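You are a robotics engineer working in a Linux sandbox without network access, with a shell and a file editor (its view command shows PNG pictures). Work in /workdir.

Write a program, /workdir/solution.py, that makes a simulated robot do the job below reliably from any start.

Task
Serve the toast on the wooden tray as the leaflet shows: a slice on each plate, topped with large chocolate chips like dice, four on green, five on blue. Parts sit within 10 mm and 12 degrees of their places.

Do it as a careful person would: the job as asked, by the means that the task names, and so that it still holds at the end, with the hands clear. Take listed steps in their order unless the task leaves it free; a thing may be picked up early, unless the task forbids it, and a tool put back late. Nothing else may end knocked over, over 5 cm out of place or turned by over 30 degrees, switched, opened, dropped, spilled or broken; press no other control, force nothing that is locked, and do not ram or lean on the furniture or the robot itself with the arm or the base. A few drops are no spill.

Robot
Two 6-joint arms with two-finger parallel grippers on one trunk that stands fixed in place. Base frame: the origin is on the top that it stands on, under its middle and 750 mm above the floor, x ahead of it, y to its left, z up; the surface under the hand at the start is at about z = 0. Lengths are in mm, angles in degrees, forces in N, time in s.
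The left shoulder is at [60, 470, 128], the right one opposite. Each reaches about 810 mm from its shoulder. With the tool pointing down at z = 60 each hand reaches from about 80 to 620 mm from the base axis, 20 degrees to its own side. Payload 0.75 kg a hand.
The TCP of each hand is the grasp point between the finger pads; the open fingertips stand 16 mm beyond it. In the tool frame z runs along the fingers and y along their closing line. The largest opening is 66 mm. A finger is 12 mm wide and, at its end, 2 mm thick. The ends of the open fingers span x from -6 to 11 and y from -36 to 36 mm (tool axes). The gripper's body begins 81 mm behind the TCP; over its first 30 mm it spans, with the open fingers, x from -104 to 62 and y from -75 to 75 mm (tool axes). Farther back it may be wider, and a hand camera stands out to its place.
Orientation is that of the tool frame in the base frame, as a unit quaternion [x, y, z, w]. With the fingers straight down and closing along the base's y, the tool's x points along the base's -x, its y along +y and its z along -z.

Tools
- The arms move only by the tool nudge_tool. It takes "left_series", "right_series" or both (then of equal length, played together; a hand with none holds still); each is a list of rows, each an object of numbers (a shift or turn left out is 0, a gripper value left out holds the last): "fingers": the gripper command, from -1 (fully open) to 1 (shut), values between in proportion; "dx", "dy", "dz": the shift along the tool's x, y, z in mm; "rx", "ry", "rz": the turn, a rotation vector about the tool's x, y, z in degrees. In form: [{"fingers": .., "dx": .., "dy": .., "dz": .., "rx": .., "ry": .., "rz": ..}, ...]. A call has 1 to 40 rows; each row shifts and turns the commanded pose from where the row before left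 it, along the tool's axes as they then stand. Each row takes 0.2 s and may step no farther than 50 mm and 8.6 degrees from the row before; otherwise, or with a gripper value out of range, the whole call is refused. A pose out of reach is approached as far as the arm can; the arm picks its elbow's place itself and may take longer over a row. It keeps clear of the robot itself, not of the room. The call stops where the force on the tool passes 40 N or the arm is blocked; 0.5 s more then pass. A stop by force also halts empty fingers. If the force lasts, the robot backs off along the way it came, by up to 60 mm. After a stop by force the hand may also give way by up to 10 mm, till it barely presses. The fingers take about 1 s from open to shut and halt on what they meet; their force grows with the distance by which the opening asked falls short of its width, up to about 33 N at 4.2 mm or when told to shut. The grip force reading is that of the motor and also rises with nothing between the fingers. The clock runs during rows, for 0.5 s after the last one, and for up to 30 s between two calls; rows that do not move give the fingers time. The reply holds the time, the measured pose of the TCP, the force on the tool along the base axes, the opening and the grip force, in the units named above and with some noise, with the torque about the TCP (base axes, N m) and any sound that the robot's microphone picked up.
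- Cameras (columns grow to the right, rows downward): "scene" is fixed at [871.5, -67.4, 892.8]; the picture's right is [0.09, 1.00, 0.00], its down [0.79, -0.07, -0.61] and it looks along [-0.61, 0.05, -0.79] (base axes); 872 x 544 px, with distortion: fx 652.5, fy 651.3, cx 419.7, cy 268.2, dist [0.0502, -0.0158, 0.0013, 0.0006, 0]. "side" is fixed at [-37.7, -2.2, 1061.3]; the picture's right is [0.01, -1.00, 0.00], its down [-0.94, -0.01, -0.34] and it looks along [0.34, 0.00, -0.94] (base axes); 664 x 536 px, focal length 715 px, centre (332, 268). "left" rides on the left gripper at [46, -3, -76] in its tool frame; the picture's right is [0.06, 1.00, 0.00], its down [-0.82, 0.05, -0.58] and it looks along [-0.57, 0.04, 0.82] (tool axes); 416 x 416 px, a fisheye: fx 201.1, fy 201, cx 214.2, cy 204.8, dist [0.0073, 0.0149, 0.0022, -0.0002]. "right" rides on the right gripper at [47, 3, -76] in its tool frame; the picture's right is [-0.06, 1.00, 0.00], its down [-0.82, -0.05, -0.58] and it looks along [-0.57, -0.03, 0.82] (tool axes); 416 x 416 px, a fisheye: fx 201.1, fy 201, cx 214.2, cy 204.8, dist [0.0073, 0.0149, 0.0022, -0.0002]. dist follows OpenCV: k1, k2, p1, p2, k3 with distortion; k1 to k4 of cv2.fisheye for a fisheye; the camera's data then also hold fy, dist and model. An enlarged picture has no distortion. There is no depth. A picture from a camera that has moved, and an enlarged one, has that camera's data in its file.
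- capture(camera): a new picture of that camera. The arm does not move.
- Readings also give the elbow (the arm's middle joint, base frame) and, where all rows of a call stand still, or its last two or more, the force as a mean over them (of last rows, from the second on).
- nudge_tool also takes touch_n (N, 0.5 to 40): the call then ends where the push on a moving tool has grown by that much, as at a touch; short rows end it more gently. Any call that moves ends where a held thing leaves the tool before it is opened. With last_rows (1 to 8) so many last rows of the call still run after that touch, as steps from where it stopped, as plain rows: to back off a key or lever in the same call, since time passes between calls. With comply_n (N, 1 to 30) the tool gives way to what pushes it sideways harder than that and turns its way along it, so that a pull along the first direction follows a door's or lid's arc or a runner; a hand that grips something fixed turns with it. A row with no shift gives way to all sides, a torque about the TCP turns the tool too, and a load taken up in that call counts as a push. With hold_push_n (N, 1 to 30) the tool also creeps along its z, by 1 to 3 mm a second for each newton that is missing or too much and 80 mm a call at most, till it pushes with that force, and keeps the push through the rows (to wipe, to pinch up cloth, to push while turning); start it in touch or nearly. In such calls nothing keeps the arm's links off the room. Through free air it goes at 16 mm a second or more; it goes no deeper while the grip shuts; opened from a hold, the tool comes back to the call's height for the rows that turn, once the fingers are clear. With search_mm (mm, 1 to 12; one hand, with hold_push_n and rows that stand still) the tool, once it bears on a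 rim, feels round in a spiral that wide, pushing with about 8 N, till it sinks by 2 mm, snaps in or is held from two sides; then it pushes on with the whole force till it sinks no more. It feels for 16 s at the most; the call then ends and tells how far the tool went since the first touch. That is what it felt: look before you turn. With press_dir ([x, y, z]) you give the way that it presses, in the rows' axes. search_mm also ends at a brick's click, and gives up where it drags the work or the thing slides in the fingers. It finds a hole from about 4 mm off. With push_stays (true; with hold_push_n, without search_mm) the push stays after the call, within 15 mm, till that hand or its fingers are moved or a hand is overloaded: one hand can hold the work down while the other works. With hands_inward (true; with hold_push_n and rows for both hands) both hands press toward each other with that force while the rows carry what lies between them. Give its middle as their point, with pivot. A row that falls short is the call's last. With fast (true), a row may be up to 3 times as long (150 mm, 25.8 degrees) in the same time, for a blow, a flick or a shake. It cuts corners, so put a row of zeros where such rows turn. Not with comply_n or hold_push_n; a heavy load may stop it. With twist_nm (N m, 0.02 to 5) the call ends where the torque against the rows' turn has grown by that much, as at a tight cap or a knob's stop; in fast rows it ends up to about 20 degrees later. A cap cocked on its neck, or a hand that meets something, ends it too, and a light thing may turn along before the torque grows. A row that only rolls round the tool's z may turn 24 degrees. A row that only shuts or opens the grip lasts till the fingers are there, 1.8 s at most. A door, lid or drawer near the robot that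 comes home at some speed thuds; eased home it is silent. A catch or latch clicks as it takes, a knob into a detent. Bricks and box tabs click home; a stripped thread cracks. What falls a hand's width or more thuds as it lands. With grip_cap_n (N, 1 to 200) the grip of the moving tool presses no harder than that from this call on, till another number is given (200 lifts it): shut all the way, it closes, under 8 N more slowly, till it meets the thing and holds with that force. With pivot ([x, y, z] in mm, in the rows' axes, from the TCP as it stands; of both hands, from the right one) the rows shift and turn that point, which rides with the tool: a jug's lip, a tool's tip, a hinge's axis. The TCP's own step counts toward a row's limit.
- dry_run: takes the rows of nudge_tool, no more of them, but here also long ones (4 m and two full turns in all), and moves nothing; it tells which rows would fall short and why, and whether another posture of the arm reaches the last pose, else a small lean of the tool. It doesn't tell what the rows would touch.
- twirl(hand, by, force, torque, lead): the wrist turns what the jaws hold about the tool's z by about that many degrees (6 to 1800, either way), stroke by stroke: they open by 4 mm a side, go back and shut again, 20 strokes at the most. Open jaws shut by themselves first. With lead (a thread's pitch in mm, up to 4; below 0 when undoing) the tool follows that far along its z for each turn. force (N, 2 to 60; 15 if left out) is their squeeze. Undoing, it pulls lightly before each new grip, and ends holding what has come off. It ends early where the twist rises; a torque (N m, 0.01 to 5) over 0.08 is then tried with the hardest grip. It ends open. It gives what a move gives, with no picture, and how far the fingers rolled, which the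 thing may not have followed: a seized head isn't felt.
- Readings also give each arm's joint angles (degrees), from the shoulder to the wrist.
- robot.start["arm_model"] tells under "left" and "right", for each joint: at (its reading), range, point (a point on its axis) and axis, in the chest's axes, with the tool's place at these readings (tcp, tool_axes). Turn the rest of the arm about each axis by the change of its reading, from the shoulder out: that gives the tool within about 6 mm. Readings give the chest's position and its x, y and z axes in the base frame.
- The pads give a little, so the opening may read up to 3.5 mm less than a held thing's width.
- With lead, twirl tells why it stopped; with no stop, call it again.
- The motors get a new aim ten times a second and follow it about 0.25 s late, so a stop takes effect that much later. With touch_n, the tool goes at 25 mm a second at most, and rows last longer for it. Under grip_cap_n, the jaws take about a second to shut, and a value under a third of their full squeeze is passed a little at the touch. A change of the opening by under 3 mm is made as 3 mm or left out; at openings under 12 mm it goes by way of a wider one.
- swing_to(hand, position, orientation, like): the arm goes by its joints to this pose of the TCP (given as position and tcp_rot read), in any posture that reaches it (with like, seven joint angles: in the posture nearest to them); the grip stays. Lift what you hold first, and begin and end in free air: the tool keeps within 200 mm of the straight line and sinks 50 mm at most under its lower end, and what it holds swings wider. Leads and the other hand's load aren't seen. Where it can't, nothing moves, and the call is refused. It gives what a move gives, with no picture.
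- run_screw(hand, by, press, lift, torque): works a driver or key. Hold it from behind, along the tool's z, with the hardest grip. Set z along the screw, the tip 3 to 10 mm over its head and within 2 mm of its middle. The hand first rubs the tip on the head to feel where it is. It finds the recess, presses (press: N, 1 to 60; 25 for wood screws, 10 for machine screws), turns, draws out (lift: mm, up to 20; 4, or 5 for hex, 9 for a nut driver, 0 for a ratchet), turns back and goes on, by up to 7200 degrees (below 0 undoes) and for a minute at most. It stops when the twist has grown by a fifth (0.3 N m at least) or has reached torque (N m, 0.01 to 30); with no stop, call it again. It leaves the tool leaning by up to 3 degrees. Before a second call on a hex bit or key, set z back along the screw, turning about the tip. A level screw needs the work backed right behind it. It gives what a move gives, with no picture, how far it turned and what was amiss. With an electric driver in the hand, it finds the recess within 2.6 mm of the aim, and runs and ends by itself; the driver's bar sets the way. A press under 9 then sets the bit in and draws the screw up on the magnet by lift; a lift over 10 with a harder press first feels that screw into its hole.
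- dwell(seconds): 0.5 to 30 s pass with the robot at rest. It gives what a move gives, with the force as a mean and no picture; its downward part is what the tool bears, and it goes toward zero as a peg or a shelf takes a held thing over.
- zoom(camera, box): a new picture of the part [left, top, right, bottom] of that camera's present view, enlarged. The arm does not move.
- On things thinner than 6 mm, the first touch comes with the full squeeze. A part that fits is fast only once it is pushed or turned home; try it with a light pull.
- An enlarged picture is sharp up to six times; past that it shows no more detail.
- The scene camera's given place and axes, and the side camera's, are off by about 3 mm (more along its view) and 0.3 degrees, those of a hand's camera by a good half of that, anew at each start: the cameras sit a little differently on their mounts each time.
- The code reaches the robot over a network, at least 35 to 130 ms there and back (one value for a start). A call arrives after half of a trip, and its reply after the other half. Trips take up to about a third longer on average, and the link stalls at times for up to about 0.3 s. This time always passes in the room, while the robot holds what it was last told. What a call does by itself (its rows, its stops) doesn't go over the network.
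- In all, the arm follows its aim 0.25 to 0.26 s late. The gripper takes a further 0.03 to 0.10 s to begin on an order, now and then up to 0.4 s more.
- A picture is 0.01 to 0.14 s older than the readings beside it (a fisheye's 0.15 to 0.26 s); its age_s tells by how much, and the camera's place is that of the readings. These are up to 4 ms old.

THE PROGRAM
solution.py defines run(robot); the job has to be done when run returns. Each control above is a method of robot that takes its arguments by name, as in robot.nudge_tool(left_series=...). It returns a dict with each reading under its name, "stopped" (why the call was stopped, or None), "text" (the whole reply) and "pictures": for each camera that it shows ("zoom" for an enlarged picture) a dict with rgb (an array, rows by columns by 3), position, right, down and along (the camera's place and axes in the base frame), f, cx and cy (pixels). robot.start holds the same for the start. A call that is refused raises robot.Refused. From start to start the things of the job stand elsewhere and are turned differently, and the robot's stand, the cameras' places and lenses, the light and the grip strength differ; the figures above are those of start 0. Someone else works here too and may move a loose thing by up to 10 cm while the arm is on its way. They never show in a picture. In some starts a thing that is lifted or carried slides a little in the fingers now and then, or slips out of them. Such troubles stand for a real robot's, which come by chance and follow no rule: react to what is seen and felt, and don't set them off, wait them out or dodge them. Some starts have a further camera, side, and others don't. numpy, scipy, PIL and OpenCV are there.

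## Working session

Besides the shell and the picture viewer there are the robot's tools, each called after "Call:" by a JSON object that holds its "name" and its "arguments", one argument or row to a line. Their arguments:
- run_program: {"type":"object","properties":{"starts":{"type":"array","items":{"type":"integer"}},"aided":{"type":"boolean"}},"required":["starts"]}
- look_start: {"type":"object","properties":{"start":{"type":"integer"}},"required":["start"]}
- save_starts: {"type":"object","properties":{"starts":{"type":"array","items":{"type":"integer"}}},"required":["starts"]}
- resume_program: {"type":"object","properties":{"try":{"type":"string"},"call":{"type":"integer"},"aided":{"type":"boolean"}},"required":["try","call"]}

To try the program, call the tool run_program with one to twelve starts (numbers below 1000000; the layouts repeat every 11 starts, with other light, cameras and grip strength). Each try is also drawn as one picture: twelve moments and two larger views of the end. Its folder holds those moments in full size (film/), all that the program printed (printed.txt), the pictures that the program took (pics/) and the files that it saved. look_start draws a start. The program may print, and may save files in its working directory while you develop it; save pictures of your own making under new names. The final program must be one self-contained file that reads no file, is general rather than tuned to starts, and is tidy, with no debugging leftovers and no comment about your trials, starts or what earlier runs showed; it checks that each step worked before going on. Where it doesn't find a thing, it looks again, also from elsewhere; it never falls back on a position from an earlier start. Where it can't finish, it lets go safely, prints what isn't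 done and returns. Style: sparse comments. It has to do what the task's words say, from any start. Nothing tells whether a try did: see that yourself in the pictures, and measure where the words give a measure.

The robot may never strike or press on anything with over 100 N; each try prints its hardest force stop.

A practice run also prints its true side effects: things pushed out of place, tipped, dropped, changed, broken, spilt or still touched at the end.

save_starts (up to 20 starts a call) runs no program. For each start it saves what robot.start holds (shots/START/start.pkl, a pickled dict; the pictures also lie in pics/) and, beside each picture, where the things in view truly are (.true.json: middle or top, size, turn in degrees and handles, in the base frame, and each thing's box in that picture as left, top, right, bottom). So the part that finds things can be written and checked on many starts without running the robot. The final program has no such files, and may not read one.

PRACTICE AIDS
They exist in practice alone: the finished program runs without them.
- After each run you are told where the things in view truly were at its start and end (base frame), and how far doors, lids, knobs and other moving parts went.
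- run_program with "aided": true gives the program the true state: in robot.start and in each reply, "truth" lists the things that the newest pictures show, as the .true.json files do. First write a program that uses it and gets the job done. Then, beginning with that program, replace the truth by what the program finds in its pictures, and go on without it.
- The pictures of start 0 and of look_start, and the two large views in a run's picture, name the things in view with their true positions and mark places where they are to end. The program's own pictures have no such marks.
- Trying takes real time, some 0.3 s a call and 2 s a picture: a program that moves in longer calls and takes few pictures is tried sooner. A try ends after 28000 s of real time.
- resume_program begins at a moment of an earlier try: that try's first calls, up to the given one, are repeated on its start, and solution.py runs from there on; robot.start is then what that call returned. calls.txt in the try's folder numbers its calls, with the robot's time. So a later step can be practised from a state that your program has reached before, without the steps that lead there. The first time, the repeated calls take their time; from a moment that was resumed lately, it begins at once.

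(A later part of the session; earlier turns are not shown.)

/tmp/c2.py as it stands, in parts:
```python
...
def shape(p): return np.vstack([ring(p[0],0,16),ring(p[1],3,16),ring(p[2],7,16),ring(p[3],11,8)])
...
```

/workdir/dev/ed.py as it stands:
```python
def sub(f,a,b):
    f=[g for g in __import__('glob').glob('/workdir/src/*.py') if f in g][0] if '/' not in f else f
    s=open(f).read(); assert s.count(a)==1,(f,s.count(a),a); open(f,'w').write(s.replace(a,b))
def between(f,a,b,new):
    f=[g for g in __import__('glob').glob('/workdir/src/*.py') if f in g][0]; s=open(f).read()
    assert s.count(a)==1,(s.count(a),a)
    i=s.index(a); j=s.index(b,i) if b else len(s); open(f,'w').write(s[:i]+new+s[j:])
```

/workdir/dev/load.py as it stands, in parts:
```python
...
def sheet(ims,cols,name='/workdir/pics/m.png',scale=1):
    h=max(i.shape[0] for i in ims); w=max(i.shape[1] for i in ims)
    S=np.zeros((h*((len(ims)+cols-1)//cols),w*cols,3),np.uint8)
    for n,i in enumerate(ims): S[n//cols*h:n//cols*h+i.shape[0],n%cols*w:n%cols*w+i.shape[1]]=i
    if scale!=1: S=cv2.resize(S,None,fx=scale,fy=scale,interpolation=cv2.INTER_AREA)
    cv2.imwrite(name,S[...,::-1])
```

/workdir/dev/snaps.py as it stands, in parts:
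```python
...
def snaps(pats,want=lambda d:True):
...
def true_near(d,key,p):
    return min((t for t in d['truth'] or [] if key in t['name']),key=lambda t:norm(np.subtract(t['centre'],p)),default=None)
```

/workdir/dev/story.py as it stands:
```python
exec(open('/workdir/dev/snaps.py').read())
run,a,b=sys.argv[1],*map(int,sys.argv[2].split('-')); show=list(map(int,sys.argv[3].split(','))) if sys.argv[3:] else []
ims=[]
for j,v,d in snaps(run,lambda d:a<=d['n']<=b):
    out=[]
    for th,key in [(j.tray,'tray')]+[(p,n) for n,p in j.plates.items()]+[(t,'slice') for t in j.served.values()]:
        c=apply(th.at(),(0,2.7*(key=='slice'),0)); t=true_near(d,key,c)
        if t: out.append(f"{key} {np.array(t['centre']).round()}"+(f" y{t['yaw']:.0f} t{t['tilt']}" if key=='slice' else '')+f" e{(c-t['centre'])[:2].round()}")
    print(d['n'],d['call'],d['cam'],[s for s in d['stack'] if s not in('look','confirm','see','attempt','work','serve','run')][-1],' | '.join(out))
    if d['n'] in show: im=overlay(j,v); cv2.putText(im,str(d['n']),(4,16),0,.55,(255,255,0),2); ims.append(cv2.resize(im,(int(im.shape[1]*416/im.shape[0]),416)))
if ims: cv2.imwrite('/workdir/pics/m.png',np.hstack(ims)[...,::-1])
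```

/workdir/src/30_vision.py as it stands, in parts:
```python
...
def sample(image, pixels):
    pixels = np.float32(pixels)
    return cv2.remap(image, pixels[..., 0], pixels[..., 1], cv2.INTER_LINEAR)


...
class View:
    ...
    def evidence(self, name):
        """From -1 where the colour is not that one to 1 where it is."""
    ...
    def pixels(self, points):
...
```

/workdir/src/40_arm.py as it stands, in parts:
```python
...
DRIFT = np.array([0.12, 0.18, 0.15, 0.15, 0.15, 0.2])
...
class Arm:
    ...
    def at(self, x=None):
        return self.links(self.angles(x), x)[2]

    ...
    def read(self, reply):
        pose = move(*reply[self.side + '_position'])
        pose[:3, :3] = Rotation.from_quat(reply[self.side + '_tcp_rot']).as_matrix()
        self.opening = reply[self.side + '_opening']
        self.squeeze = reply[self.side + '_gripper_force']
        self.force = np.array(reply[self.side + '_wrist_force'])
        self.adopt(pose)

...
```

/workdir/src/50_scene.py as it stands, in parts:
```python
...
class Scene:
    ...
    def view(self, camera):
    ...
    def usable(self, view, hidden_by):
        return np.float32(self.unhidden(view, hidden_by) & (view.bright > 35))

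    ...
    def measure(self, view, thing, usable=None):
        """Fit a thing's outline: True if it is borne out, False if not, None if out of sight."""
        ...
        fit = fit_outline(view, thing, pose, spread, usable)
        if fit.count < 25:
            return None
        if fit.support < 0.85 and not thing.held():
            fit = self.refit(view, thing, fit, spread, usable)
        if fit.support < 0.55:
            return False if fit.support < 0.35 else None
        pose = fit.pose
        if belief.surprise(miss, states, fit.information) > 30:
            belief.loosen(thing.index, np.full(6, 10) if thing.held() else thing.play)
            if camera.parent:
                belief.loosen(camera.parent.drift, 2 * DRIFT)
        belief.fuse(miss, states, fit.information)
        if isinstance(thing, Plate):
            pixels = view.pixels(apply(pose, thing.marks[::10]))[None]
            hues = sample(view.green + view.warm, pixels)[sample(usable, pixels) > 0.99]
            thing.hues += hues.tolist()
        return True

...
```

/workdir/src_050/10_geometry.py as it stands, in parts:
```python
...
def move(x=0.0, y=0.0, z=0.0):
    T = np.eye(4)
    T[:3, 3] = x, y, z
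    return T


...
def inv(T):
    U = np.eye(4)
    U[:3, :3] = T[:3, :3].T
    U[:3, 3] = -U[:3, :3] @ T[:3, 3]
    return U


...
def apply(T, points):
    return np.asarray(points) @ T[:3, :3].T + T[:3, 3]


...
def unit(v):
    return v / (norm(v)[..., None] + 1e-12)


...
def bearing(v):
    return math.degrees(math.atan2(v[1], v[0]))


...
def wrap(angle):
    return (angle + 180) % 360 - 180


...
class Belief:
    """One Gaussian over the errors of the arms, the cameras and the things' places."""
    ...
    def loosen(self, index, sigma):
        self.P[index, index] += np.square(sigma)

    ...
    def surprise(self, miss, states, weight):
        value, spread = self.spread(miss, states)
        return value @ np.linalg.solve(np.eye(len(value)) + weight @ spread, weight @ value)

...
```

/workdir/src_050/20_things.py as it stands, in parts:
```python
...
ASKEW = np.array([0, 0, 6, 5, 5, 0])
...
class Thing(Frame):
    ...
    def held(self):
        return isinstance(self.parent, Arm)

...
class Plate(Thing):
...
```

```bash
cd /workdir; cat > /tmp/a.py <<'E'
exec(open('/workdir/dev/snaps.py').read())
rows=[]
for run,C in(('056_start107',((18,178),(123,-274))),('056_start167',((172,271),(150,-197)))):
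  a=[];b=[]
  for j,v,d in snaps(run,lambda d:3<=d['n']<=22):
    out=[]
    for c in C:
        px=v.pixels(apply(inv(v.camera.at())@move(*c),Plate.marks))[None]
        u=sample(j.usable(v,[t for t in j.things if t.known and t.rank>1]),px)[0]>.99
        if u.any(): out.append(f"{c} u{u.mean():.1f} "+' '.join(f'{100*np.mean(sample(m,px)[0][u]):.0f}' for m in (v.green,v.warm,v.glaze,v.evidence('glaze'),v.bright/100)))
    if d['n'] in(3,4,5,6,15,16,17,18): print(d['n'],d['cam'],np.round(np.array(d['white'])*100),' | '.join(out))
    if d['n']<=6:
        e=v.evidence('glaze')*j.usable(v,[]); r=lambda im:cv2.resize(im,(int(im.shape[1]*250/im.shape[0]),250),interpolation=cv2.INTER_AREA)
        a.append(r(v.lens['rgb'])); b.append(r(np.uint8(np.dstack([127+127*e]*3))))
  rows+=[np.hstack(a),np.hstack(b)]
sheet(rows,1)
E
python3 /tmp/a.py
```

```text
3 scene [ 2. -6.] (18, 178) u1.0 3 -5 4 -26 158 | (123, -274) u1.0 11 -15 14 90 167
4 side [ 0. -6.] (18, 178) u1.0 16 -5 17 99 227 | (123, -274) u0.0 11 -14 15 100 150
5 left [ 3. -7.] (18, 178) u1.0 4 2 2 -13 237 | (123, -274) u0.3 2 -4 3 -38 178
6 right [  3. -14.] (123, -274) u1.0 5 -2 4 4 220
15 scene [ 2. -6.] (18, 178) u1.0 2 -5 3 -25 161 | (123, -274) u0.7 11 -17 15 97 160
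16 side [ 0. -6.] (18, 178) u1.0 16 -5 17 100 226 | (123, -274) u1.0 9 -16 13 97 154
17 left [ 3. -7.] (18, 178) u1.0 3 3 -1 28 252 | (123, -274) u1.0 10 -15 14 97 170
18 right [  3. -14.] (18, 178) u0.8 9 2 7 42 232 | (123, -274) u1.0 10 -11 12 93 168
3 scene [ 3. -2.] (172, 271) u1.0 17 -2 15 80 170 | (150, -197) u1.0 8 -7 10 86 162
4 side [2. 4.] (172, 271) u1.0 19 -11 22 100 160 | (150, -197) u1.0 8 -10 10 87 168
5 left [ 2. -1.] (172, 271) u1.0 9 -2 9 53 243 | (150, -197) u0.4 5 -3 6 59 245
6 right [1. 3.] (172, 271) u0.6 17 -6 19 99 217 | (150, -197) u1.0 5 -4 6 24 224
15 scene [ 3. -2.] (172, 271) u0.9 9 12 -4 -38 163 | (150, -197) u1.0 1 1 -2 -72 166
16 side [2. 4.] (172, 271) u0.9 20 -13 23 100 141 | (150, -197) u0.1 8 -17 12 78 100
17 left [ 2. -1.] (172, 271) u1.0 18 -6 19 100 219 | (150, -197) u1.0 9 -11 12 91 160
18 right [1. 3.] (172, 271) u1.0 18 -9 20 100 192 | (150, -197) u1.0 8 -11 10 80 163
```

View /workdir/pics/m.png

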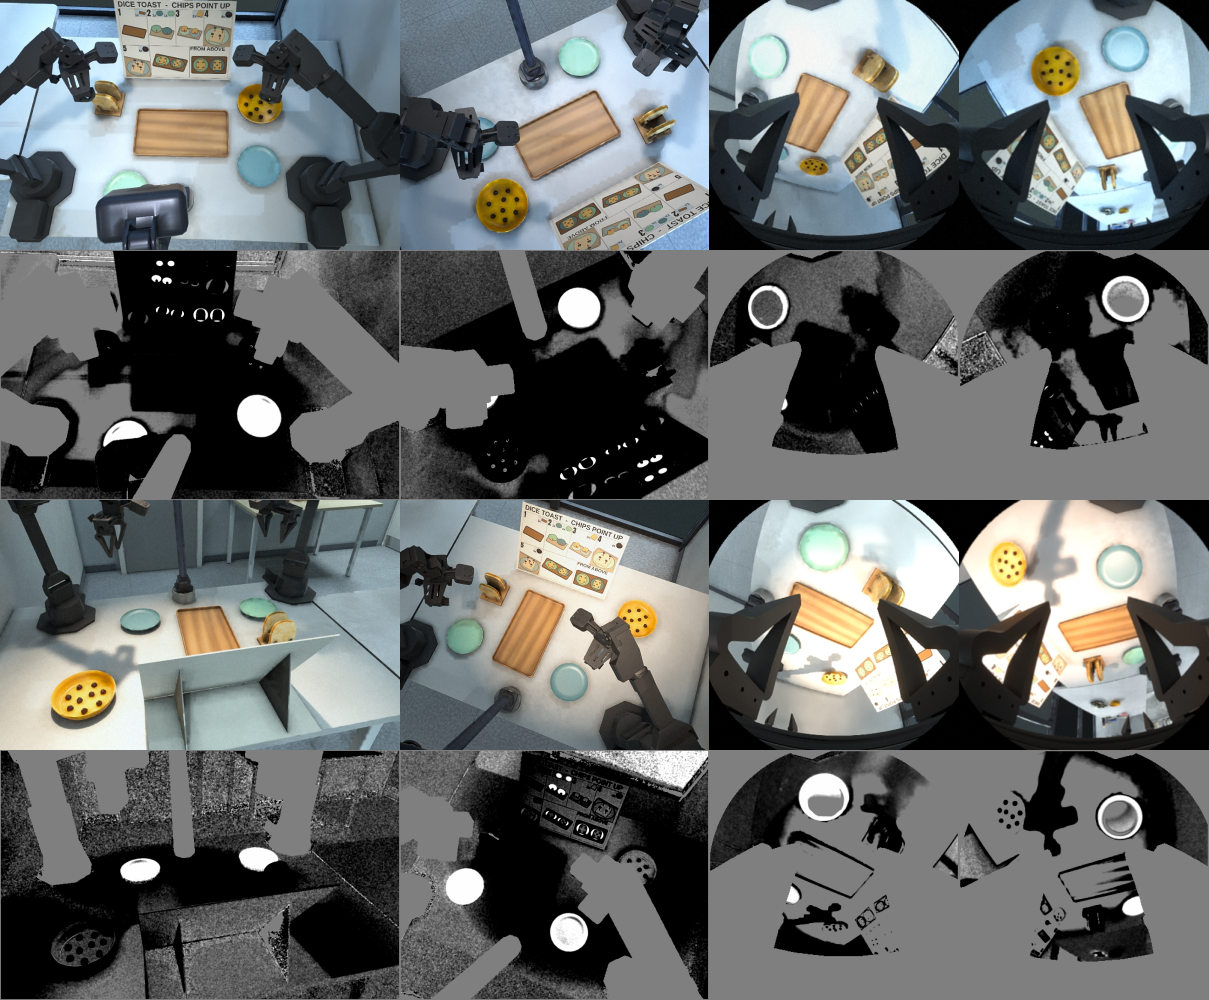

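```bash
cd /workdir && cat > /tmp/x1.py <<'E'
_se=search
def search(thing,views,usable,near,reach,*a,**k):
    r=_se(thing,views,usable,near,reach,*a,**k)
    if np.size(reach)>1: print('  search',thing.name,r[0][:3,3],round(bearing(r[0][:,0])),round(float(r[1]),2))
    return r
_fo=fit_outline; LF=[]
def fit_outline(*a):
    r=_fo(*a); LF.append(f'{r.support:.2f}/{r.count}'); return r
_m=Scene.measure
def _mm(s,view,thing,usable=None):
    LF.clear(); r=_m(s,view,thing,usable)
    if LF[0][-2:]!='/0': print('   ',s.robot.n,view.camera.name,thing.name,r,thing.at()[:3,3],*LF,s.belief.x[view.camera.index] if not view.camera.parent else '')
    return r
Scene.measure=_mm
E
timeout 500 python3 dev/replay.py 056_start167 3,4,5,6 /tmp/x1.py 2>&1 | head -42
```

```text
    1 left fingertips True [395.2 470.6 203.3] 1.01/101 
    2 right fingertips True [ 358.6 -425.5  318.3] 0.99/92 
  search tray [285.  30.   0.] -4 0.82
    6 scene tray True [160.7  34.4   0.1] 0.63/158 0.86/132 [ 0.3  2.9  2.7  2.3 -0.8  1.3]
    6 side tray True [287.9  26.3   0.1] 0.47/156 0.46/157 1.00/172 [ 0.  -0.1 -2.6  0.1 -0.   0. ]
    6 left tray True [287.8  25.7   0.1] 1.00/109 
    6 right tray True [288.1  27.2   0.1] 1.00/91 
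  search dish [ 495. -380.    0.] 0 0.57
    6 scene dish False [ 495. -380.    0.] 0.05/129 0.07/129 0.59/124 [ 0.3  2.9  2.7  2.3 -0.8  1.3]
    6 side dish True [ 497.2 -378.1    0. ] 1.04/52 [-0.1 -0.1 -2.7  0.1 -0.   0. ]
    6 left dish True [ 497.  -377.3    0. ] 0.71/34 0.68/34 
    6 right dish True [ 496.7 -378.    -0. ] 0.72/71 0.73/70 
  search green plate [170. 275.   0.] 0 0.58
    6 scene green plate True [ 74.6 290.6   0.1] 0.05/63 0.08/60 0.85/60 [ 0.3  2.7  3.3  2.3 -0.8  1.3]
    6 side green plate True [172.1 272.3   0.2] 0.03/73 0.01/70 1.00/80 [-0.4  0.  -3.1  0.  -0.   0. ]
    6 left green plate True [171.8 270.6   0.8] 1.00/83 
    6 right green plate None [171.8 270.6   0.8] 1.00/24 
  search blue plate [ 150. -200.    0.] 0 0.31
    7 scene tray True [137.6  41.2  -0. ] 0.15/163 0.34/157 0.75/113 [ 0.6  4.9  4.5  2.8 -1.1  2. ]
    7 scene dish False [ 496.5 -378.7    0. ] 0.05/128 0.04/128 0.42/114 [ 0.6  4.9  4.5  2.8 -1.1  2. ]
    7 scene green plate False [171.8 270.6   0.8] 0.00/67 0.00/67 0.59/58 [ 0.6  4.9  4.5  2.8 -1.1  2. ]
    8 side tray True [284.5  26.2  -0. ] 0.40/156 0.40/159 1.00/172 [-0.7  0.4 -3.6 -0.  -0.  -0. ]
    8 side dish True [ 494.8 -378.6    0. ] 1.00/85 [-0.7  0.5 -3.5 -0.  -0.  -0. ]
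    8 side green plate True [169.7 270.5   0.9] 0.98/51 [-0.7  0.5 -3.2 -0.  -0.  -0. ]
    9 left tray True [284.4  25.8  -0. ] 1.00/112 
    9 left dish None [ 494.9 -378.9    0. ] 1.12/8 
    9 left green plate True [169.7 269.4   1.1] 1.03/33 
    10 right tray True [284.9  25.6  -0.1] 1.04/114 
    10 right dish True [ 495.8 -379.2   -0. ] 0.85/59 0.85/59 
    10 right green plate True [170.2 269.5   1.1] 1.00/36 
  search blue plate [ 35. 305.   0.] 0 0.39
  search leaflet [540. -15.   0.] 0 0.69
  search rack [405. 235.   0.] 0 0.74
    10 scene rack False [405. 235.   0.] 0.28/64 0.28/64 0.16/106 [ 0.6  4.9  4.5  2.8 -1.1  2. ]
    10 side rack True [401.1 237.9  -0. ] 0.99/67 [-0.6  0.4 -3.  -0.   0.  -0.1]
    10 left rack True [401.  237.6   0. ] 1.00/41 
    10 right rack True [400.9 237.5   0.1] 0.97/29 
    11 scene tray False [285.3  24.8  -0.1] 0.22/99 0.23/100 0.75/110 [ 0.6  4.9  4.5  2.8 -1.1  2. ]
    11 scene dish False [ 495.7 -380.     0. ] 0.06/129 0.06/129 0.41/114 [ 0.6  4.9  4.5  2.8 -1.1  2. ]
    11 scene green plate False [170.2 269.1   0.7] 0.00/54 0.00/54 0.59/58 [ 0.6  4.9  4.5  2.8 -1.1  2. ]
    11 scene rack False [400.9 237.5   0.1] 0.05/61 0.10/61 0.26/94 [ 0.6  4.9  4.5  2.8 -1.1  2. ]
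    12 side tray True [285.5  24.9  -0.1] 1.00/172 [-0.6  0.4 -3.4 -0.   0.1 -0.1]
```

View /workdir/pics/m.png

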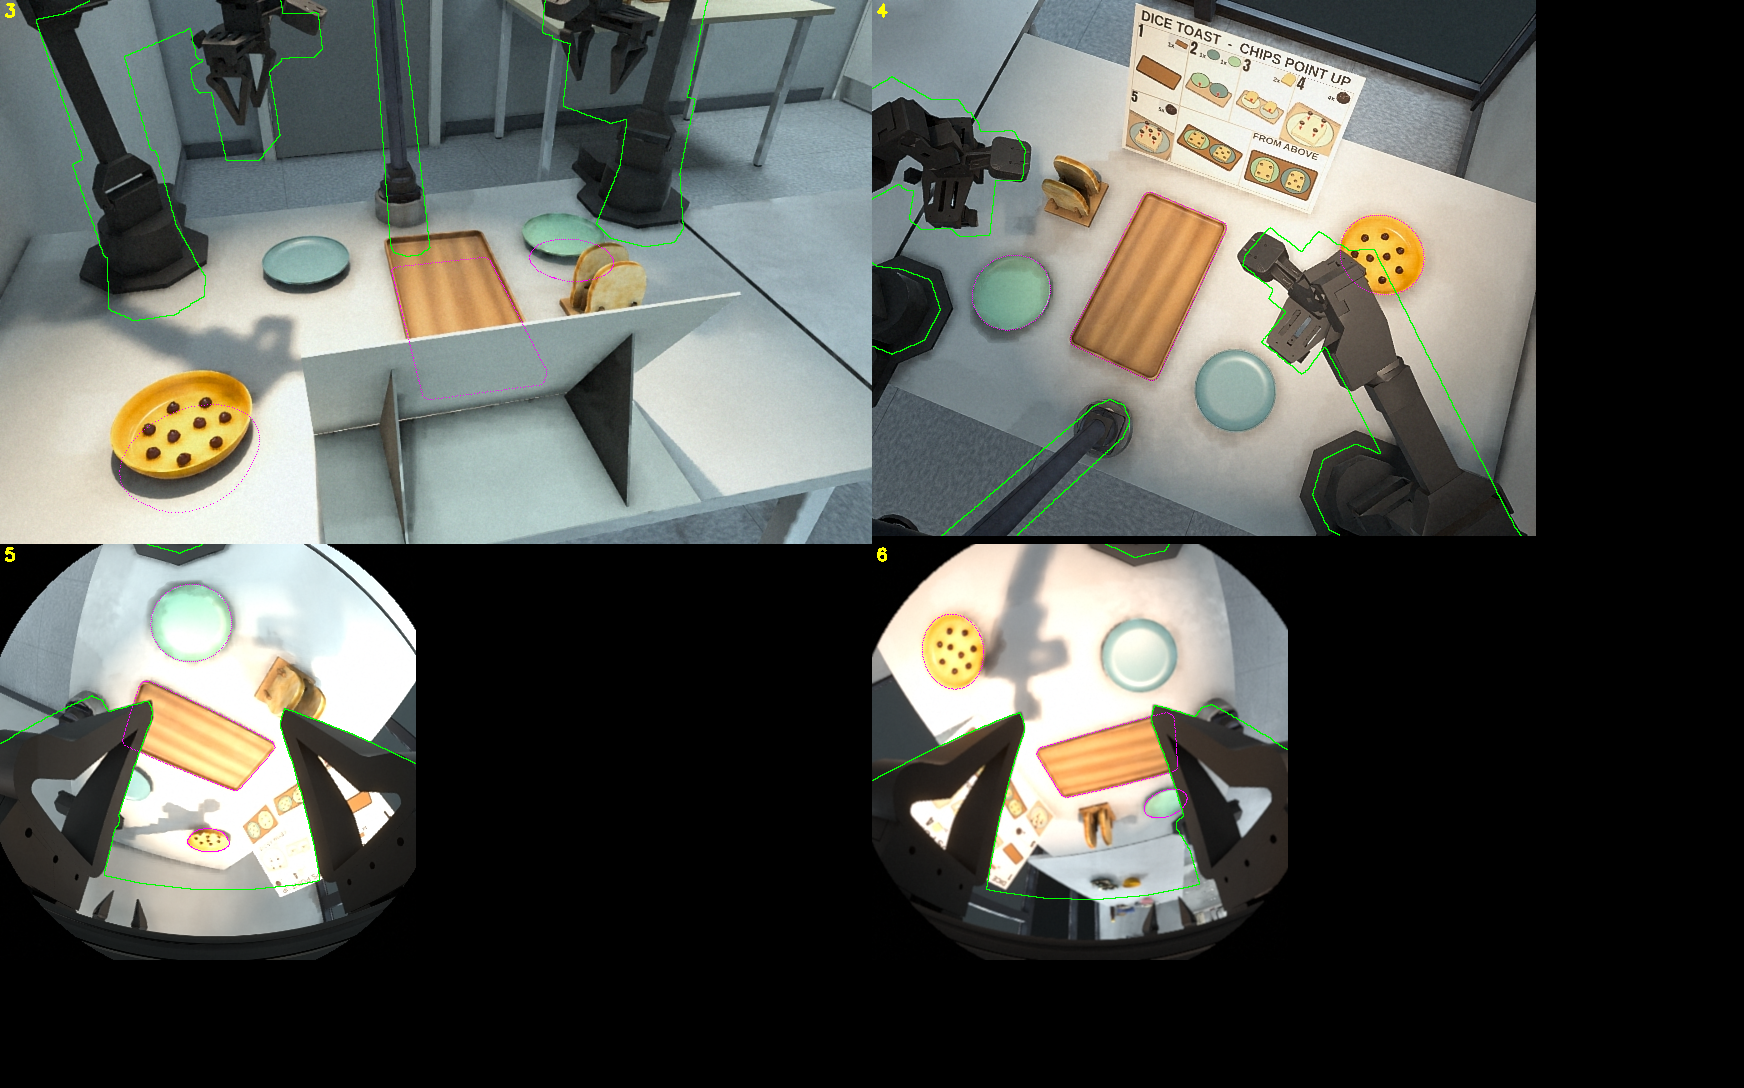

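```bash
cd /workdir && python3 - <<'E'
exec(open('/workdir/dev/ed.py').read())
sub('50_',"""        if belief.surprise(miss, states, fit.information) > 30:
            belief.loosen(thing.index, np.full(6, 10) if thing.held() else thing.play)
            if camera.parent:
                belief.loosen(camera.parent.drift, 2 * DRIFT)
        belief.fuse""","""        if belief.surprise(miss, states, fit.information) > 30:
            belief.loosen(thing.index, np.full(6, 10) if thing.held() else thing.play)
            if camera.parent:
                belief.loosen(camera.parent.drift, 2 * DRIFT)
            if belief.surprise(miss, states, fit.information) > 40:
                if not thing.handled:
                    return None
                belief.loosen(thing.index, 2 * (thing.play + ASKEW))
        belief.fuse""")
E
cat > /tmp/a.py <<'E'
import os; os.environ['OMP_NUM_THREADS']=os.environ['OPENBLAS_NUM_THREADS']='1'
exec(open('/workdir/dev/snaps.py').read()); cv2.setNumThreads(0)
_su=Belief.surprise; S=[]
def su(*a): S.append(_su(*a)); return S[-1]
Belief.surprise=su; n=m=0
for j,v,d in snaps(sys.argv[1],lambda d:d['n']>2 and '167' not in d['run']):
    for t in j.things:
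        if t.known and t is not j.leaflet:
            S.clear(); b=t.at(); r=j.measure(v,t); n+=1; m+=len(S)>1
            if len(S)>1 and S[1]>25:
                tr=true_near(d,{'rack':'stand'}.get(t.name,t.name.split()[-1]),b[:3,3])
                print(d['run'],d['n'],d['cam'],d['stack'][-4:-1],t.name,t.handled,r,np.round(S),tr and (b[:2,3]-tr['centre'][:2]).round(),tr and (t.at()[:2,3]-tr['centre'][:2]).round(),flush=True)
print(n,m)
E
(timeout 560 python3 /tmp/a.py 050 > /tmp/o1 2>&1 &  timeout 560 python3 /tmp/a.py 056 > /tmp/o2 2>&1; wait); cat /tmp/o1 /tmp/o2 | cut -c1-200
```

```text
4612 25
4007 24
```

```bash
cd /workdir && cat dev/calls.py; cut -c1-200 runs/056_start187/diag.txt | head -16; python3 dev/calls.py 056_start187 108-118;  python3 dev/calls.py 056_start187 132-141
```

```text
import pickle,sys
L=pickle.load(open(f'/workdir/runs/{sys.argv[1]}/log.pkl','rb'))['log']
a,b=map(int,sys.argv[2].split('-'))
for i in range(a,min(b,len(L))+1):
    n,k,r=L[i-1]
    if n in('capture','zoom') or not isinstance(r,dict): print(i,n,k.get('camera')); continue
    h=k.get('hand') or ('left' if 'left_series' in k else 'right'); rows=k.get(h+'_series',[])
    print(i,h,len(rows),[round(x['fingers'],2) for x in rows if 'fingers' in x],r['time_s'],r[h+'_position'],'F',r[h+'_wrist_force'],'op',r[h+'_opening'],r[h+'_gripper_force'],[round(q) for q in r[h+'_joint angles']],r['stopped'] or '')
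    if len(sys.argv)>3: print('   ',r['text'][-300:])
l op 5.5/33.4 -> 2.9/32.8 h170 l45 open [ 6.3 -0.7] T [-2.4  4.6] z5-25 y-140 t0 open [-0.1  2. ] T [2.5 0.5] z4-26 y-139 t1 [67 p19] green [ 0.3 -1.2  0.3] T [2.5 0.5] z5-24 y-139 t0
r op 5.8/33.5 -> 3.2/33.2 h-50 l45 open [ 2.2 -0.6] T [-2.6  1.8] z5-24 y-138 t0 [102 p27] blue [-2.1  1.5  0.4] T [-2.6  1.8] z5-24 y-138 t0
l op 11.6/1.4 [131 p33] TROUBLE slice on the green plate
-> 11.3/1.4 h-163 l46 [153 p40] TROUBLE slice on the green plate
[175 p44] TROUBLE slice on the green plate
r op 3.8/33.0 [198 p47] refit slice 0.09->1.02
open [1.7 3.7] T [-3.1 -2.7] z5-24 y-133 t0 open [0.7 0.4] T [-1.1 -0.3] z5-24 y-132 t0 [210 p49] green [-0.8 -0.3  0.2] T [-1.6 -0.4] z5-24 y-133 t0
[222 p51] refit slice 0.35->0.97
[222 p51] slice [ -1.2  11.   -1.6  -1.1  -1.2 -33.2] T [-1.6 10.8] z13-32 y146 t177
l op 4.6/33.2 open [ 2.1 -1.3] T [-1.9  1.8] z5-24 y-114 t0 [245 p55] green [-1.8  2.2  0.5] T [-1.9  1.8] z5-24 y-114 t0
[257 p57] slice [ 8.6  0.9 -2.   3.4 -0.8 -5.8] T [ 8.9 -0.7] z13-32 y174 t177
[268 p59] slice [ 8.   0.  -2.1  0.7 -0.5 -4.8] T [ 7.6 -1.3] z13-32 y175 t177
l op 4.1/32.8 open [-1.4  4.3] T [-2.6 -4.7] z5-24 y-87 t0 open [2.6 4.1] T [-6.4 -3.3] z5-24 y-85 t0 open [-0.6  1.9] T [-2.6 -1.5] z5-24 y-84 t0 [323 p65] green [-1.9 -2.1  0.5] T [-3.3 -1.9] z5-24 
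l op 11.6/2.3 -> 11.6/1.6 h0 l53 [353 p71] slice [ 5.1  3.3 -0.6  0.9 -1.  -6. ] T [4.4 2. ] z16-31 y-6 t2
[364 p73] slice [ 0.3  2.1  1.5  0.3 -0.7 -4.4] T [-0.1  1.6] z16-30 y-4 t1
r op 14.8/7.4 -> 14.5/6.2 h-140 l12 [389 p77] chip m0.21 [0.3 2.1] T [-0.7  1.8] z26-37 y53 t1
108 left 5 [] 189.9 [361.5, 390.8, 95.5] F [3.8, 1.4, -2.4] op 29.9 0.0 [-14, 26, 0, 111, 50, 101, -146] 
109 left 2 [] 190.9 [359.5, 384.2, 94.8] F [3.2, 0.5, -1.7] op 29.9 0.0 [-13, 26, 0, 112, 51, 101, -146] 
110 capture left
111 left 4 [] 193.1 [351.5, 363.2, 87.0] F [3.1, 1.1, -2.9] op 29.9 0.0 [-11, 26, 0, 115, 53, 98, -148] 
112 left 2 [] 194.1 [349.2, 356.8, 84.6] F [2.9, 1.4, -1.5] op 29.9 0.1 [-10, 25, 0, 116, 54, 96, -148] 
113 left 2 [0.66] 196.1 [349.3, 356.6, 84.7] F [1.0, 0.6, -0.6] op 11.6 1.4 [-10, 25, 0, 116, 54, 96, -147] 
114 left 1 [] 196.9 [349.3, 356.6, 84.7] F [0.9, 0.3, 0.2] op 11.6 1.4 [-10, 25, 0, 116, 54, 96, -147] 
115 left 1 [] 197.7 [349.3, 356.6, 84.7] F [1.0, 0.3, 0.0] op 11.6 1.3 [-10, 25, 0, 116, 54, 96, -147] 
116 left 1 [] 198.5 [349.3, 356.6, 84.7] F [1.8, 0.1, 0.7] op 11.6 1.4 [-10, 25, 0, 116, 54, 96, -147] 
117 left 11 [] 200.7 [349.6, 356.8, 132.5] F [-0.6, -0.7, -3.1] op 11.3 1.8 [-10, 18, 0, 114, 55, 101, -140] stopped in row 8 (left hand): the held thing left the tool; the commanded pose is now the measured one
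118 left 1 [] 201.4 [349.7, 356.8, 132.5] F [0.3, 0.2, -0.4] op 11.3 1.7 [-10, 18, 0, 114, 55, 101, -140] 
132 left 0 [] 218.2 [353.6, 356.7, 212.4] F [2.1, 0.1, -1.5] op 11.3 1.4 [-10, 9, 0, 109, 58, 108, -128] 
133 left 40 [] 227.2 [466.5, 315.2, 317.5] F [-5.2, 0.4, -2.5] op 11.3 2.2 [4, 17, 0, 59, 40, 106, -106] 
134 left 40 [] 235.7 [389.6, 84.0, 126.7] F [-2.9, 4.9, -1.4] op 11.3 1.4 [60, 43, 0, 49, -29, 103, -16] 
135 left 19 [] 240.2 [335.5, 17.3, 116.5] F [-0.8, 4.2, -0.3] op 11.3 1.4 [74, 50, 0, 46, -47, 102, 6] 
136 capture left
137 capture scene
138 capture side
139 left 5 [] 243.6 [331.5, 17.6, 87.6] F [-1.7, -3.0, 1.7] op 11.6 2.5 [75, 51, 0, 50, -47, 99, 9] 
140 left 2 [] 245.6 [339.6, 21.7, 77.8] F [0.8, -1.1, 0.0] op 11.6 0.2 [74, 52, 0, 50, -47, 99, 10] stopped in row 2 (left hand): the held thing left the tool; the commanded pose is now the measured one
141 left 1 [] 246.4 [339.5, 21.7, 77.8] F [0.7, -1.2, 0.5] op 11.6 0.8 [74, 52, 0, 50, -47, 99, 10] 
```

```bash
cd /workdir && python3 dev/story.py 056_start187 28-51 32,34,39,46 | sed 's/tray [^|]*| //; s/| blue[^|]*//' | awk 'NR<3 || $3!="side" && $3!="right" || $4!="tour"'; python3 dev/calls.py 056_start187 142-166 | cut -c1-110
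```

```text
28 107 left pick_slice green [327.  46.  15.] e[3. 0.] 
29 110 left pick_slice green [327.  46.  15.] e[3. 0.] 
30 128 scene tour green [327.  46.  15.] e[3. 0.] | slice [356. 348. 154.] y-110 t90 e[ -5. -18.]
32 130 left tour green [327.  46.  15.] e[3. 0.] | slice [356. 348. 154.] y-110 t90 e[ -5. -18.]
34 136 left lay_slice green [327.  46.  15.] e[3. 0.] | slice [365.  66.  66.] y-47 t133 e[-16. -14.]
35 137 scene lay_slice green [327.  46.  15.] e[3. 0.] | slice [365.  66.  66.] y-47 t133 e[-17. -14.]
36 138 side lay_slice green [327.  46.  15.] e[3. 0.] | slice [365.  66.  66.] y-47 t133 e[-17. -14.]
37 150 scene tour green [335.  53.  15.] e[-5. -7.] | slice [360.  85.  28.] y-42 t171 e[-10. -27.]
39 152 left tour green [335.  53.  15.] e[ 0. -0.] | slice [360.  85.  28.] y-42 t171 e[ -9. -27.]
41 172 scene tour green [335.  53.  15.] e[ 1. -0.] | slice [360.  85.  28.] y-42 t171 e[ -6. -24.]
43 174 left tour green [335.  53.  15.] e[3. 0.] | slice [360.  85.  28.] y-42 t171 e[ -6. -24.]
45 179 right grip_plate green [335.  53.  15.] e[ 3. -0.] | slice [360.  85.  28.] y-42 t171 e[ 2. -1.]
46 186 right grip_plate green [335.  53.  15.] e[ 3. -0.] | slice [360.  85.  28.] y-42 t171 e[ 3. -1.]
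47 198 right seat_plate green [347.  62.  15.] e[ 1. -4.] | slice [371.  94.  28.] y-41 t171 e[ -8. -10.]
48 206 right seat_plate green [346.  59.  15.] e[ 1. -1.] | slice [369.  91.  28.] y-40 t171 e[ 4. -3.]
49 210 right seat_plate green [346.  49.  15.] e[2. 9.] | slice [370.  80.  28.] y-42 t171 e[3. 9.]
50 213 left push_slice green [346.  49.  15.] e[ 3. -1.] | slice [370.  80.  28.] y-42 t171 e[ 3. -0.]
51 222 left inspect green [352.  39.  15.] e[-3.  9.] | slice [351.  36.  23.] y-13 t177 e[ 5. 19.]
142 left 1 [] 247.2 [339.5, 21.7, 77.8] F [-0.3, -1.8, 0.1] op 11.6 0.3 [74, 52, 0, 50, -47, 99, 10] 
143 left 1 [] 248.0 [339.5, 21.7, 77.8] F [0.1, -0.5, 0.8] op 11.6 0.4 [74, 52, 0, 50, -47, 99, 10] 
144 left 2 [] 249.0 [339.5, 21.7, 77.8] F [-0.2, -0.5, 0.4] op 11.6 0.6 [74, 52, 0, 50, -47, 99, 10] 
145 left 8 [] 251.2 [338.7, 22.7, 114.6] F [-0.2, -0.3, -2.4] op 11.6 0.0 [74, 50, 0, 46, -48, 103, 6] 
146 left 8 [] 253.4 [337.2, 23.0, 158.2] F [-0.7, 2.3, -1.9] op 11.6 0.0 [74, 50, 0, 39, -49, 109, 0] 
147 right 1 [] 254.2 [234.9, -245.7, 323.8] F [0.0, -0.1, -0.3] op 65.8 0.1 [51, -12, 0, 85, 1, 106, -20] 
148 right 1 [] 255.0 [234.9, -245.7, 323.8] F [0.1, 0.0, -0.2] op 65.8 0.1 [51, -12, 0, 85, 1, 106, -20] 
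149 right 1 [] 255.8 [234.9, -245.7, 323.8] F [0.0, -0.3, -0.8] op 65.8 0.0 [51, -12, 0, 85, 1, 106, -20] 
150 capture scene
151 capture side
152 capture left
153 capture right
154 left 0 [] 259.0 [337.2, 23.0, 158.2] F [0.5, -1.2, -0.6] op 11.6 0.0 [74, 50, 0, 39, -49, 109, 0] 
155 left 6 [] 260.8 [342.7, 25.4, 116.8] F [2.0, -7.7, -1.0] op 11.6 0.1 [73, 49, 0, 48, -47, 101, 6] 
156 left 1 [] 261.6 [342.7, 25.4, 116.8] F [2.9, -7.7, -0.8] op 11.6 0.1 [73, 49, 0, 48, -47, 101, 6] 
157 left 1 [] 262.4 [342.7, 25.4, 116.8] F [2.3, -8.3, 0.4] op 11.6 0.0 [73, 49, 0, 48, -47, 101, 6] 
158 left 1 [] 263.2 [342.7, 25.4, 116.8] F [1.6, -8.8, -0.5] op 11.6 0.0 [73, 49, 0, 48, -47, 101, 6] 
159 left 1 [] 263.9 [342.7, 25.4, 116.8] F [2.4, -8.6, -1.1] op 11.6 0.0 [73, 49, 0, 48, -47, 101, 6] 
160 left 1 [] 264.7 [342.7, 25.4, 116.8] F [1.9, -8.0, -1.4] op 11.6 0.1 [73, 49, 0, 48, -47, 101, 6] 
161 left 1 [] 265.5 [342.7, 25.4, 116.8] F [1.4, -8.2, 0.0] op 11.6 0.1 [73, 49, 0, 48, -47, 101, 6] 
162 left 2 [0.22] 266.7 [343.0, 26.1, 115.9] F [1.4, -5.3, -0.5] op 25.5 0.1 [73, 49, 0, 48, -47, 101, 6] 
163 left 6 [] 268.5 [325.6, 13.2, 136.3] F [-0.5, 6.7, -1.4] op 25.5 0.0 [75, 51, 0, 40, -47, 107, 4] 
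164 left 8 [] 270.7 [324.4, 13.0, 176.3] F [-2.4, 7.0, -0.6] op 25.5 0.1 [75, 53, 0, 29, -50, 114, -3] 
165 left 6 [] 272.5 [322.2, 18.5, 221.4] F [0.6, -1.4, -1.5] op 25.5 0.0 [75, 48, 0, 29, -50, 114, -4] 
166 right 1 [] 273.3 [234.9, -245.7, 323.8] F [-0.4, 0.1, -0.2] op 65.8 0.1 [51, -12, 0, 85, 1, 106, -20] 
```

View /workdir/pics/m.png

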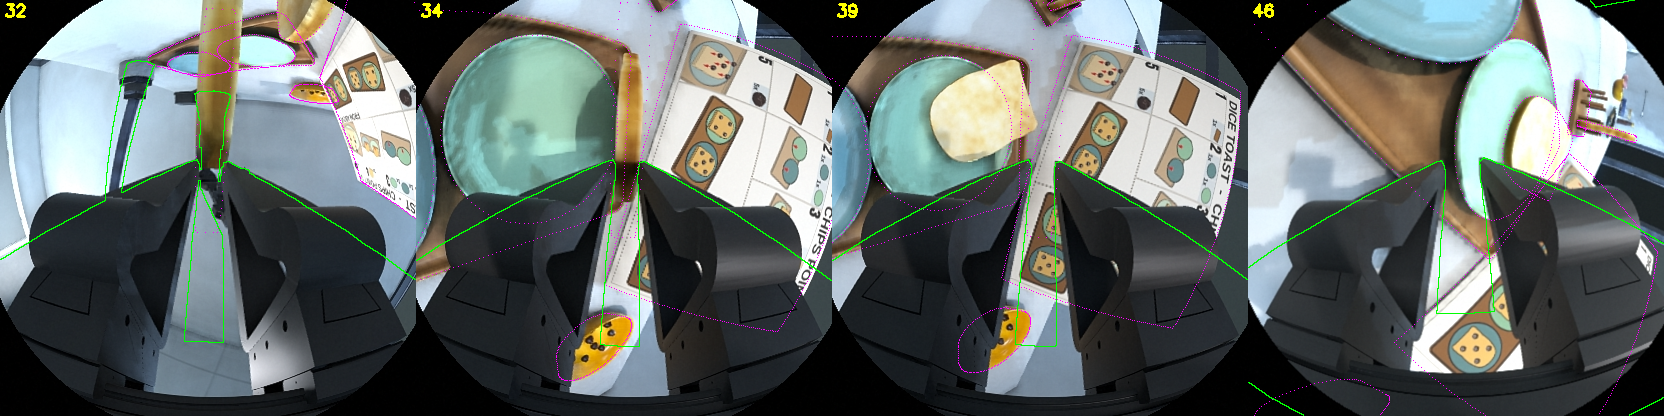

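```bash
cd /workdir && python3 dev/calls.py 056_start187 211-221 | cut -c1-90; cat > dev/inhand.py <<'E'
exec(open('/workdir/dev/snaps.py').read())
ims=[]; line=''
for j,v,d in snaps(sys.argv[1],lambda d:'lay_slice' in d['stack'] and 'inspect' not in d['stack']):
    t=[t for t in j.served.values() if t.held()][0]; tr=true_near(d,'slice',t.at()[:3,3])
    if v.camera.parent: print(line); line=f"{d['run'][9:]} p{d['n']} e0 {(apply(t.at(),(0,2.4,0))-tr['centre']).round()}"
    _fo=fit_outline; F=[]
    def fit_outline(*a): F.append(_fo(*a)); return F[-1]
    r=j.measure(v,t); fit_outline=_fo
    face=abs(unit(apply(inv(t.at()),v.camera.at()[:3,3]))[2])
    line+=f" | {d['cam'][:2]} {face:.1f} {F[0].support:.2f}/{F[0].count}"
    if d['cam']=='side' and tr: line+=f" e {(apply(t.at(),(0,2.4,0))-tr['centre']).round()} y{wrap(2*(bearing(t.at()[:,0])-tr['yaw']))/2:.0f}"
print(line)
E
python3 dev/inhand.py 050,056 | sed 's/\. / /g; s/\.\]/]/g'; python3 dev/story.py 056_start187 30-50 30,35,36,50 >/dev/null; python3 -c "
import cv2; i=cv2.imread('/workdir/pics/m.png'); cv2.imwrite('/workdir/pics/m.png',cv2.resize(i,None,fx=.8,fy=.8,interpolation=cv2.INTER_AREA))"
```

```text
211 right 27 [-1.0] 340.7 [295.8, -441.6, 297.0] F [0.3, 0.2, -1.6] op 65.5 0.1 [8, -23, 0
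212 left 29 [-0.03] 347.3 [414.7, 130.3, 91.6] F [-3.0, 3.0, -0.5] op 34.5 0.1 [42, 30, 0,
213 capture left
214 left 5 [] 349.4 [415.3, 129.5, 59.2] F [0.5, -0.1, 0.9] op 34.5 0.0 [42, 32, 0, 76, 4,
215 left 2 [] 350.3 [415.4, 128.1, 54.0] F [0.1, -0.6, 1.6] op 34.5 0.0 [42, 32, 0, 76, 4,
216 left 4 [] 351.7 [414.2, 128.5, 44.4] F [0.5, -1.1, 0.8] op 34.5 0.2 [42, 33, 0, 78, 4,
217 left 40 [] 360.3 [382.4, 118.2, 37.3] F [3.3, -3.5, -1.5] op 34.5 0.1 [45, 29, 0, 86, 
218 left 38 [] 368.6 [356.5, 109.5, 34.0] F [3.4, -3.4, 0.6] op 34.5 0.1 [48, 25, 0, 94, 8
219 left 3 [] 369.7 [358.1, 112.6, 36.9] F [-0.3, 0.1, -1.6] op 34.5 0.2 [47, 25, 0, 94, 8
220 left 5 [] 371.3 [358.5, 113.6, 73.0] F [0.5, -1.0, -1.7] op 34.5 0.1 [48, 22, 0, 91, 7
221 left 13 [-1.0] 375.0 [358.0, 49.0, 121.4] F [-1.5, 3.6, -0.5] op 65.5 0.1 [56, 27, 0, 

54 p29 e0 [-3 -2 -1] | le 0.0 1.00/114 | sc 0.8 0.93/58 | si 0.5 1.00/30 e [-3 -2  0] y-1
54 p35 e0 [-4 -3 -2] | le 0.0 0.93/84 | sc 0.7 1.00/50 | si 0.6 0.88/37 e [-5 -1  2] y-1
56 p29 e0 [ 1 -1  1] | le 0.0 0.73/63 | sc 0.1 0.00/0 | si 0.5 0.96/24 e [-0 -2  0] y-1
56 p35 e0 [ 0 -1 -0] | le 0.0 0.72/67 | sc 0.1 0.00/0 | si 0.4 0.00/0 e [-1 -2  0] y0
57 p37 e0 [-3 -3  2] | le 0.0 0.85/64 | sc 0.7 0.85/48 | si 0.3 0.00/0 e [-3 -0  0] y-1
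57 p43 e0 [-2  1  3] | le 0.0 0.67/66 | sc 0.7 1.00/46 | si 0.3 0.00/1 e [-2 -1  0] y-1
58 p29 e0 [-4 -1  2] | le 0.0 0.92/65 | sc 0.6 0.95/38 | si 0.5 0.88/41 e [-4 -0  4] y-0
58 p35 e0 [-4 -2  1] | le 0.0 0.98/63 | sc 0.7 1.00/41 | si 0.5 0.97/37 e [-4 -1  2] y0
59 p29 e0 [-1 -1 -2] | le 0.0 0.98/62 | sc 0.5 0.97/40 | si 0.5 1.00/14 e [-1 -2  2] y-0
59 p43 e0 [ 0 -2 -0] | le 0.0 1.05/64 | sc 0.4 1.06/35 | si 0.5 0.50/10 e [ 0 -0 -0] y-0
60 p30 e0 [ 0 -5  1] | le 0.0 0.83/65 | sc 0.2 0.00/0 | si 0.2 0.00/0 e [ 0 -3 -1] y0
60 p36 e0 [-0 -5  0] | le 0.0 0.77/62 | sc 0.2 1.25/4 | si 0.2 0.92/13 e [ 2 -4 -1] y-0
61 p30 e0 [-4  4  5] | le 0.0 0.85/62 | sc 0.6 0.98/42 | si 0.6 1.00/37 e [-3  1  3] y-0
61 p36 e0 [-1  1  1] | le 0.0 0.86/65 | sc 0.6 0.92/37 | si 0.7 1.02/46 e [-3  1  1] y-0
62 p35 e0 [-0 -3  2] | le 0.0 0.89/64 | sc 0.8 0.95/44 | si 0.3 0.86/7 e [-1 -1  1] y-0
62 p41 e0 [-3 -3  1] | le 0.0 0.77/66 | sc 0.9 1.00/48 | si 0.1 0.96/23 e [-2 -1  0] y-0
63 p30 e0 [ 2  1 -1] | le 0.0 0.85/62 | sc 0.7 0.91/53 | si 0.8 1.00/39 e [ 1  2 -1] y-1
63 p36 e0 [ 2  2 -1] | le 0.0 0.91/66 | sc 0.7 0.96/52 | si 0.8 0.95/43 e [ 0  3 -1] y-1
64 p29 e0 [-3 -3  1] | le 0.0 0.70/61 | sc 0.9 1.02/57 | si 0.4 0.95/22 e [-1 -3 -1] y-0
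64 p44 e0 [-5 -3 -0] | le 0.0 0.77/65 | sc 0.9 0.89/57 | si 0.3 0.00/0 e [-3 -3  3] y-0
109 p29 e0 [-2 -3 -1] | le 0.0 0.97/115 | sc 0.5 1.20/30 | si 0.3 0.81/36 e [-3 -2  1] y-1
109 p35 e0 [-5 -3 -2] | le 0.0 1.05/93 | sc 0.8 1.00/63 | si 0.1 0.00/0 e [-5 -2  0] y0
132 p38 e0 [ 3  1 -2] | le 0.0 0.89/114 | sc 0.4 0.81/43 | si 0.9 0.27/60 e [ 1  0 -1] y0
132 p46 e0 [-0 -0 -1] | le 0.0 0.99/90 | sc 0.4 0.83/39 | si 0.2 0.00/0 e [0 0 1] y1
140 p30 e0 [0 0 0] | le 0.0 0.48/69 | sc 0.8 1.02/55 | si 0.5 1.00/9 e [1 0 2] y-1
140 p40 e0 [ 1  1 -0] | le 0.0 0.59/64 | sc 0.8 1.02/56 | si 0.5 0.62/21 e [ 1  1 -1] y-1
143 p44 e0 [ 1 -1  0] | le 0.0 0.91/109 | sc 0.8 0.74/53 | si 0.6 0.96/49 e [ 1 -1 -1] y-0
143 p50 e0 [-0  1 -0] | le 0.0 1.03/86 | sc 0.0 1.50/2 | si 0.9 0.97/65 e [-1 -1  1] y-2
168 p30 e0 [-1  2  7] | le 0.0 0.90/59 | sc 0.4 1.03/30 | si 0.5 0.21/19 e [-1 -0  1] y-1
168 p36 e0 [-1  1  1] | le 0.0 0.98/65 | sc 0.5 0.64/42 | si 0.5 1.00/0 e [-3  0  2] y-0
187 p34 e0 [-16 -14  27] | le 0.0 0.46/104 | sc 0.8 0.04/48 | si 0.3 0.29/41 e [-17 -14  24] y67
187 p68 e0 [ 2 -1 -1] | le 0.0 0.95/94 | sc 0.2 1.00/12 | si 0.2 0.00/0 e [3 0 1] y-0
55 p32 e0 [-0 -3 -1] | le 0.0 0.70/116 | sc 1.0 0.80/71 | si 0.2 0.76/37 e [-2 -3 -0] y-0
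55 p42 e0 [-3 -1 -0] | le 0.0 0.82/93 | sc 0.1 0.00/0 | si 0.1 0.00/0 e [-8  0 -3] y2
64 p35 e0 [-3 -3  0] | le 0.0 0.74/61 | sc 0.9 1.04/57 | si 0.3 0.95/22 e [-2 -2 -1] y0
64 p41 e0 [-3 -4  1] | le 0.0 0.71/63 | sc 0.9 1.00/57 | si 0.3 0.00/0 e [-1 -3 -0] y-1
```

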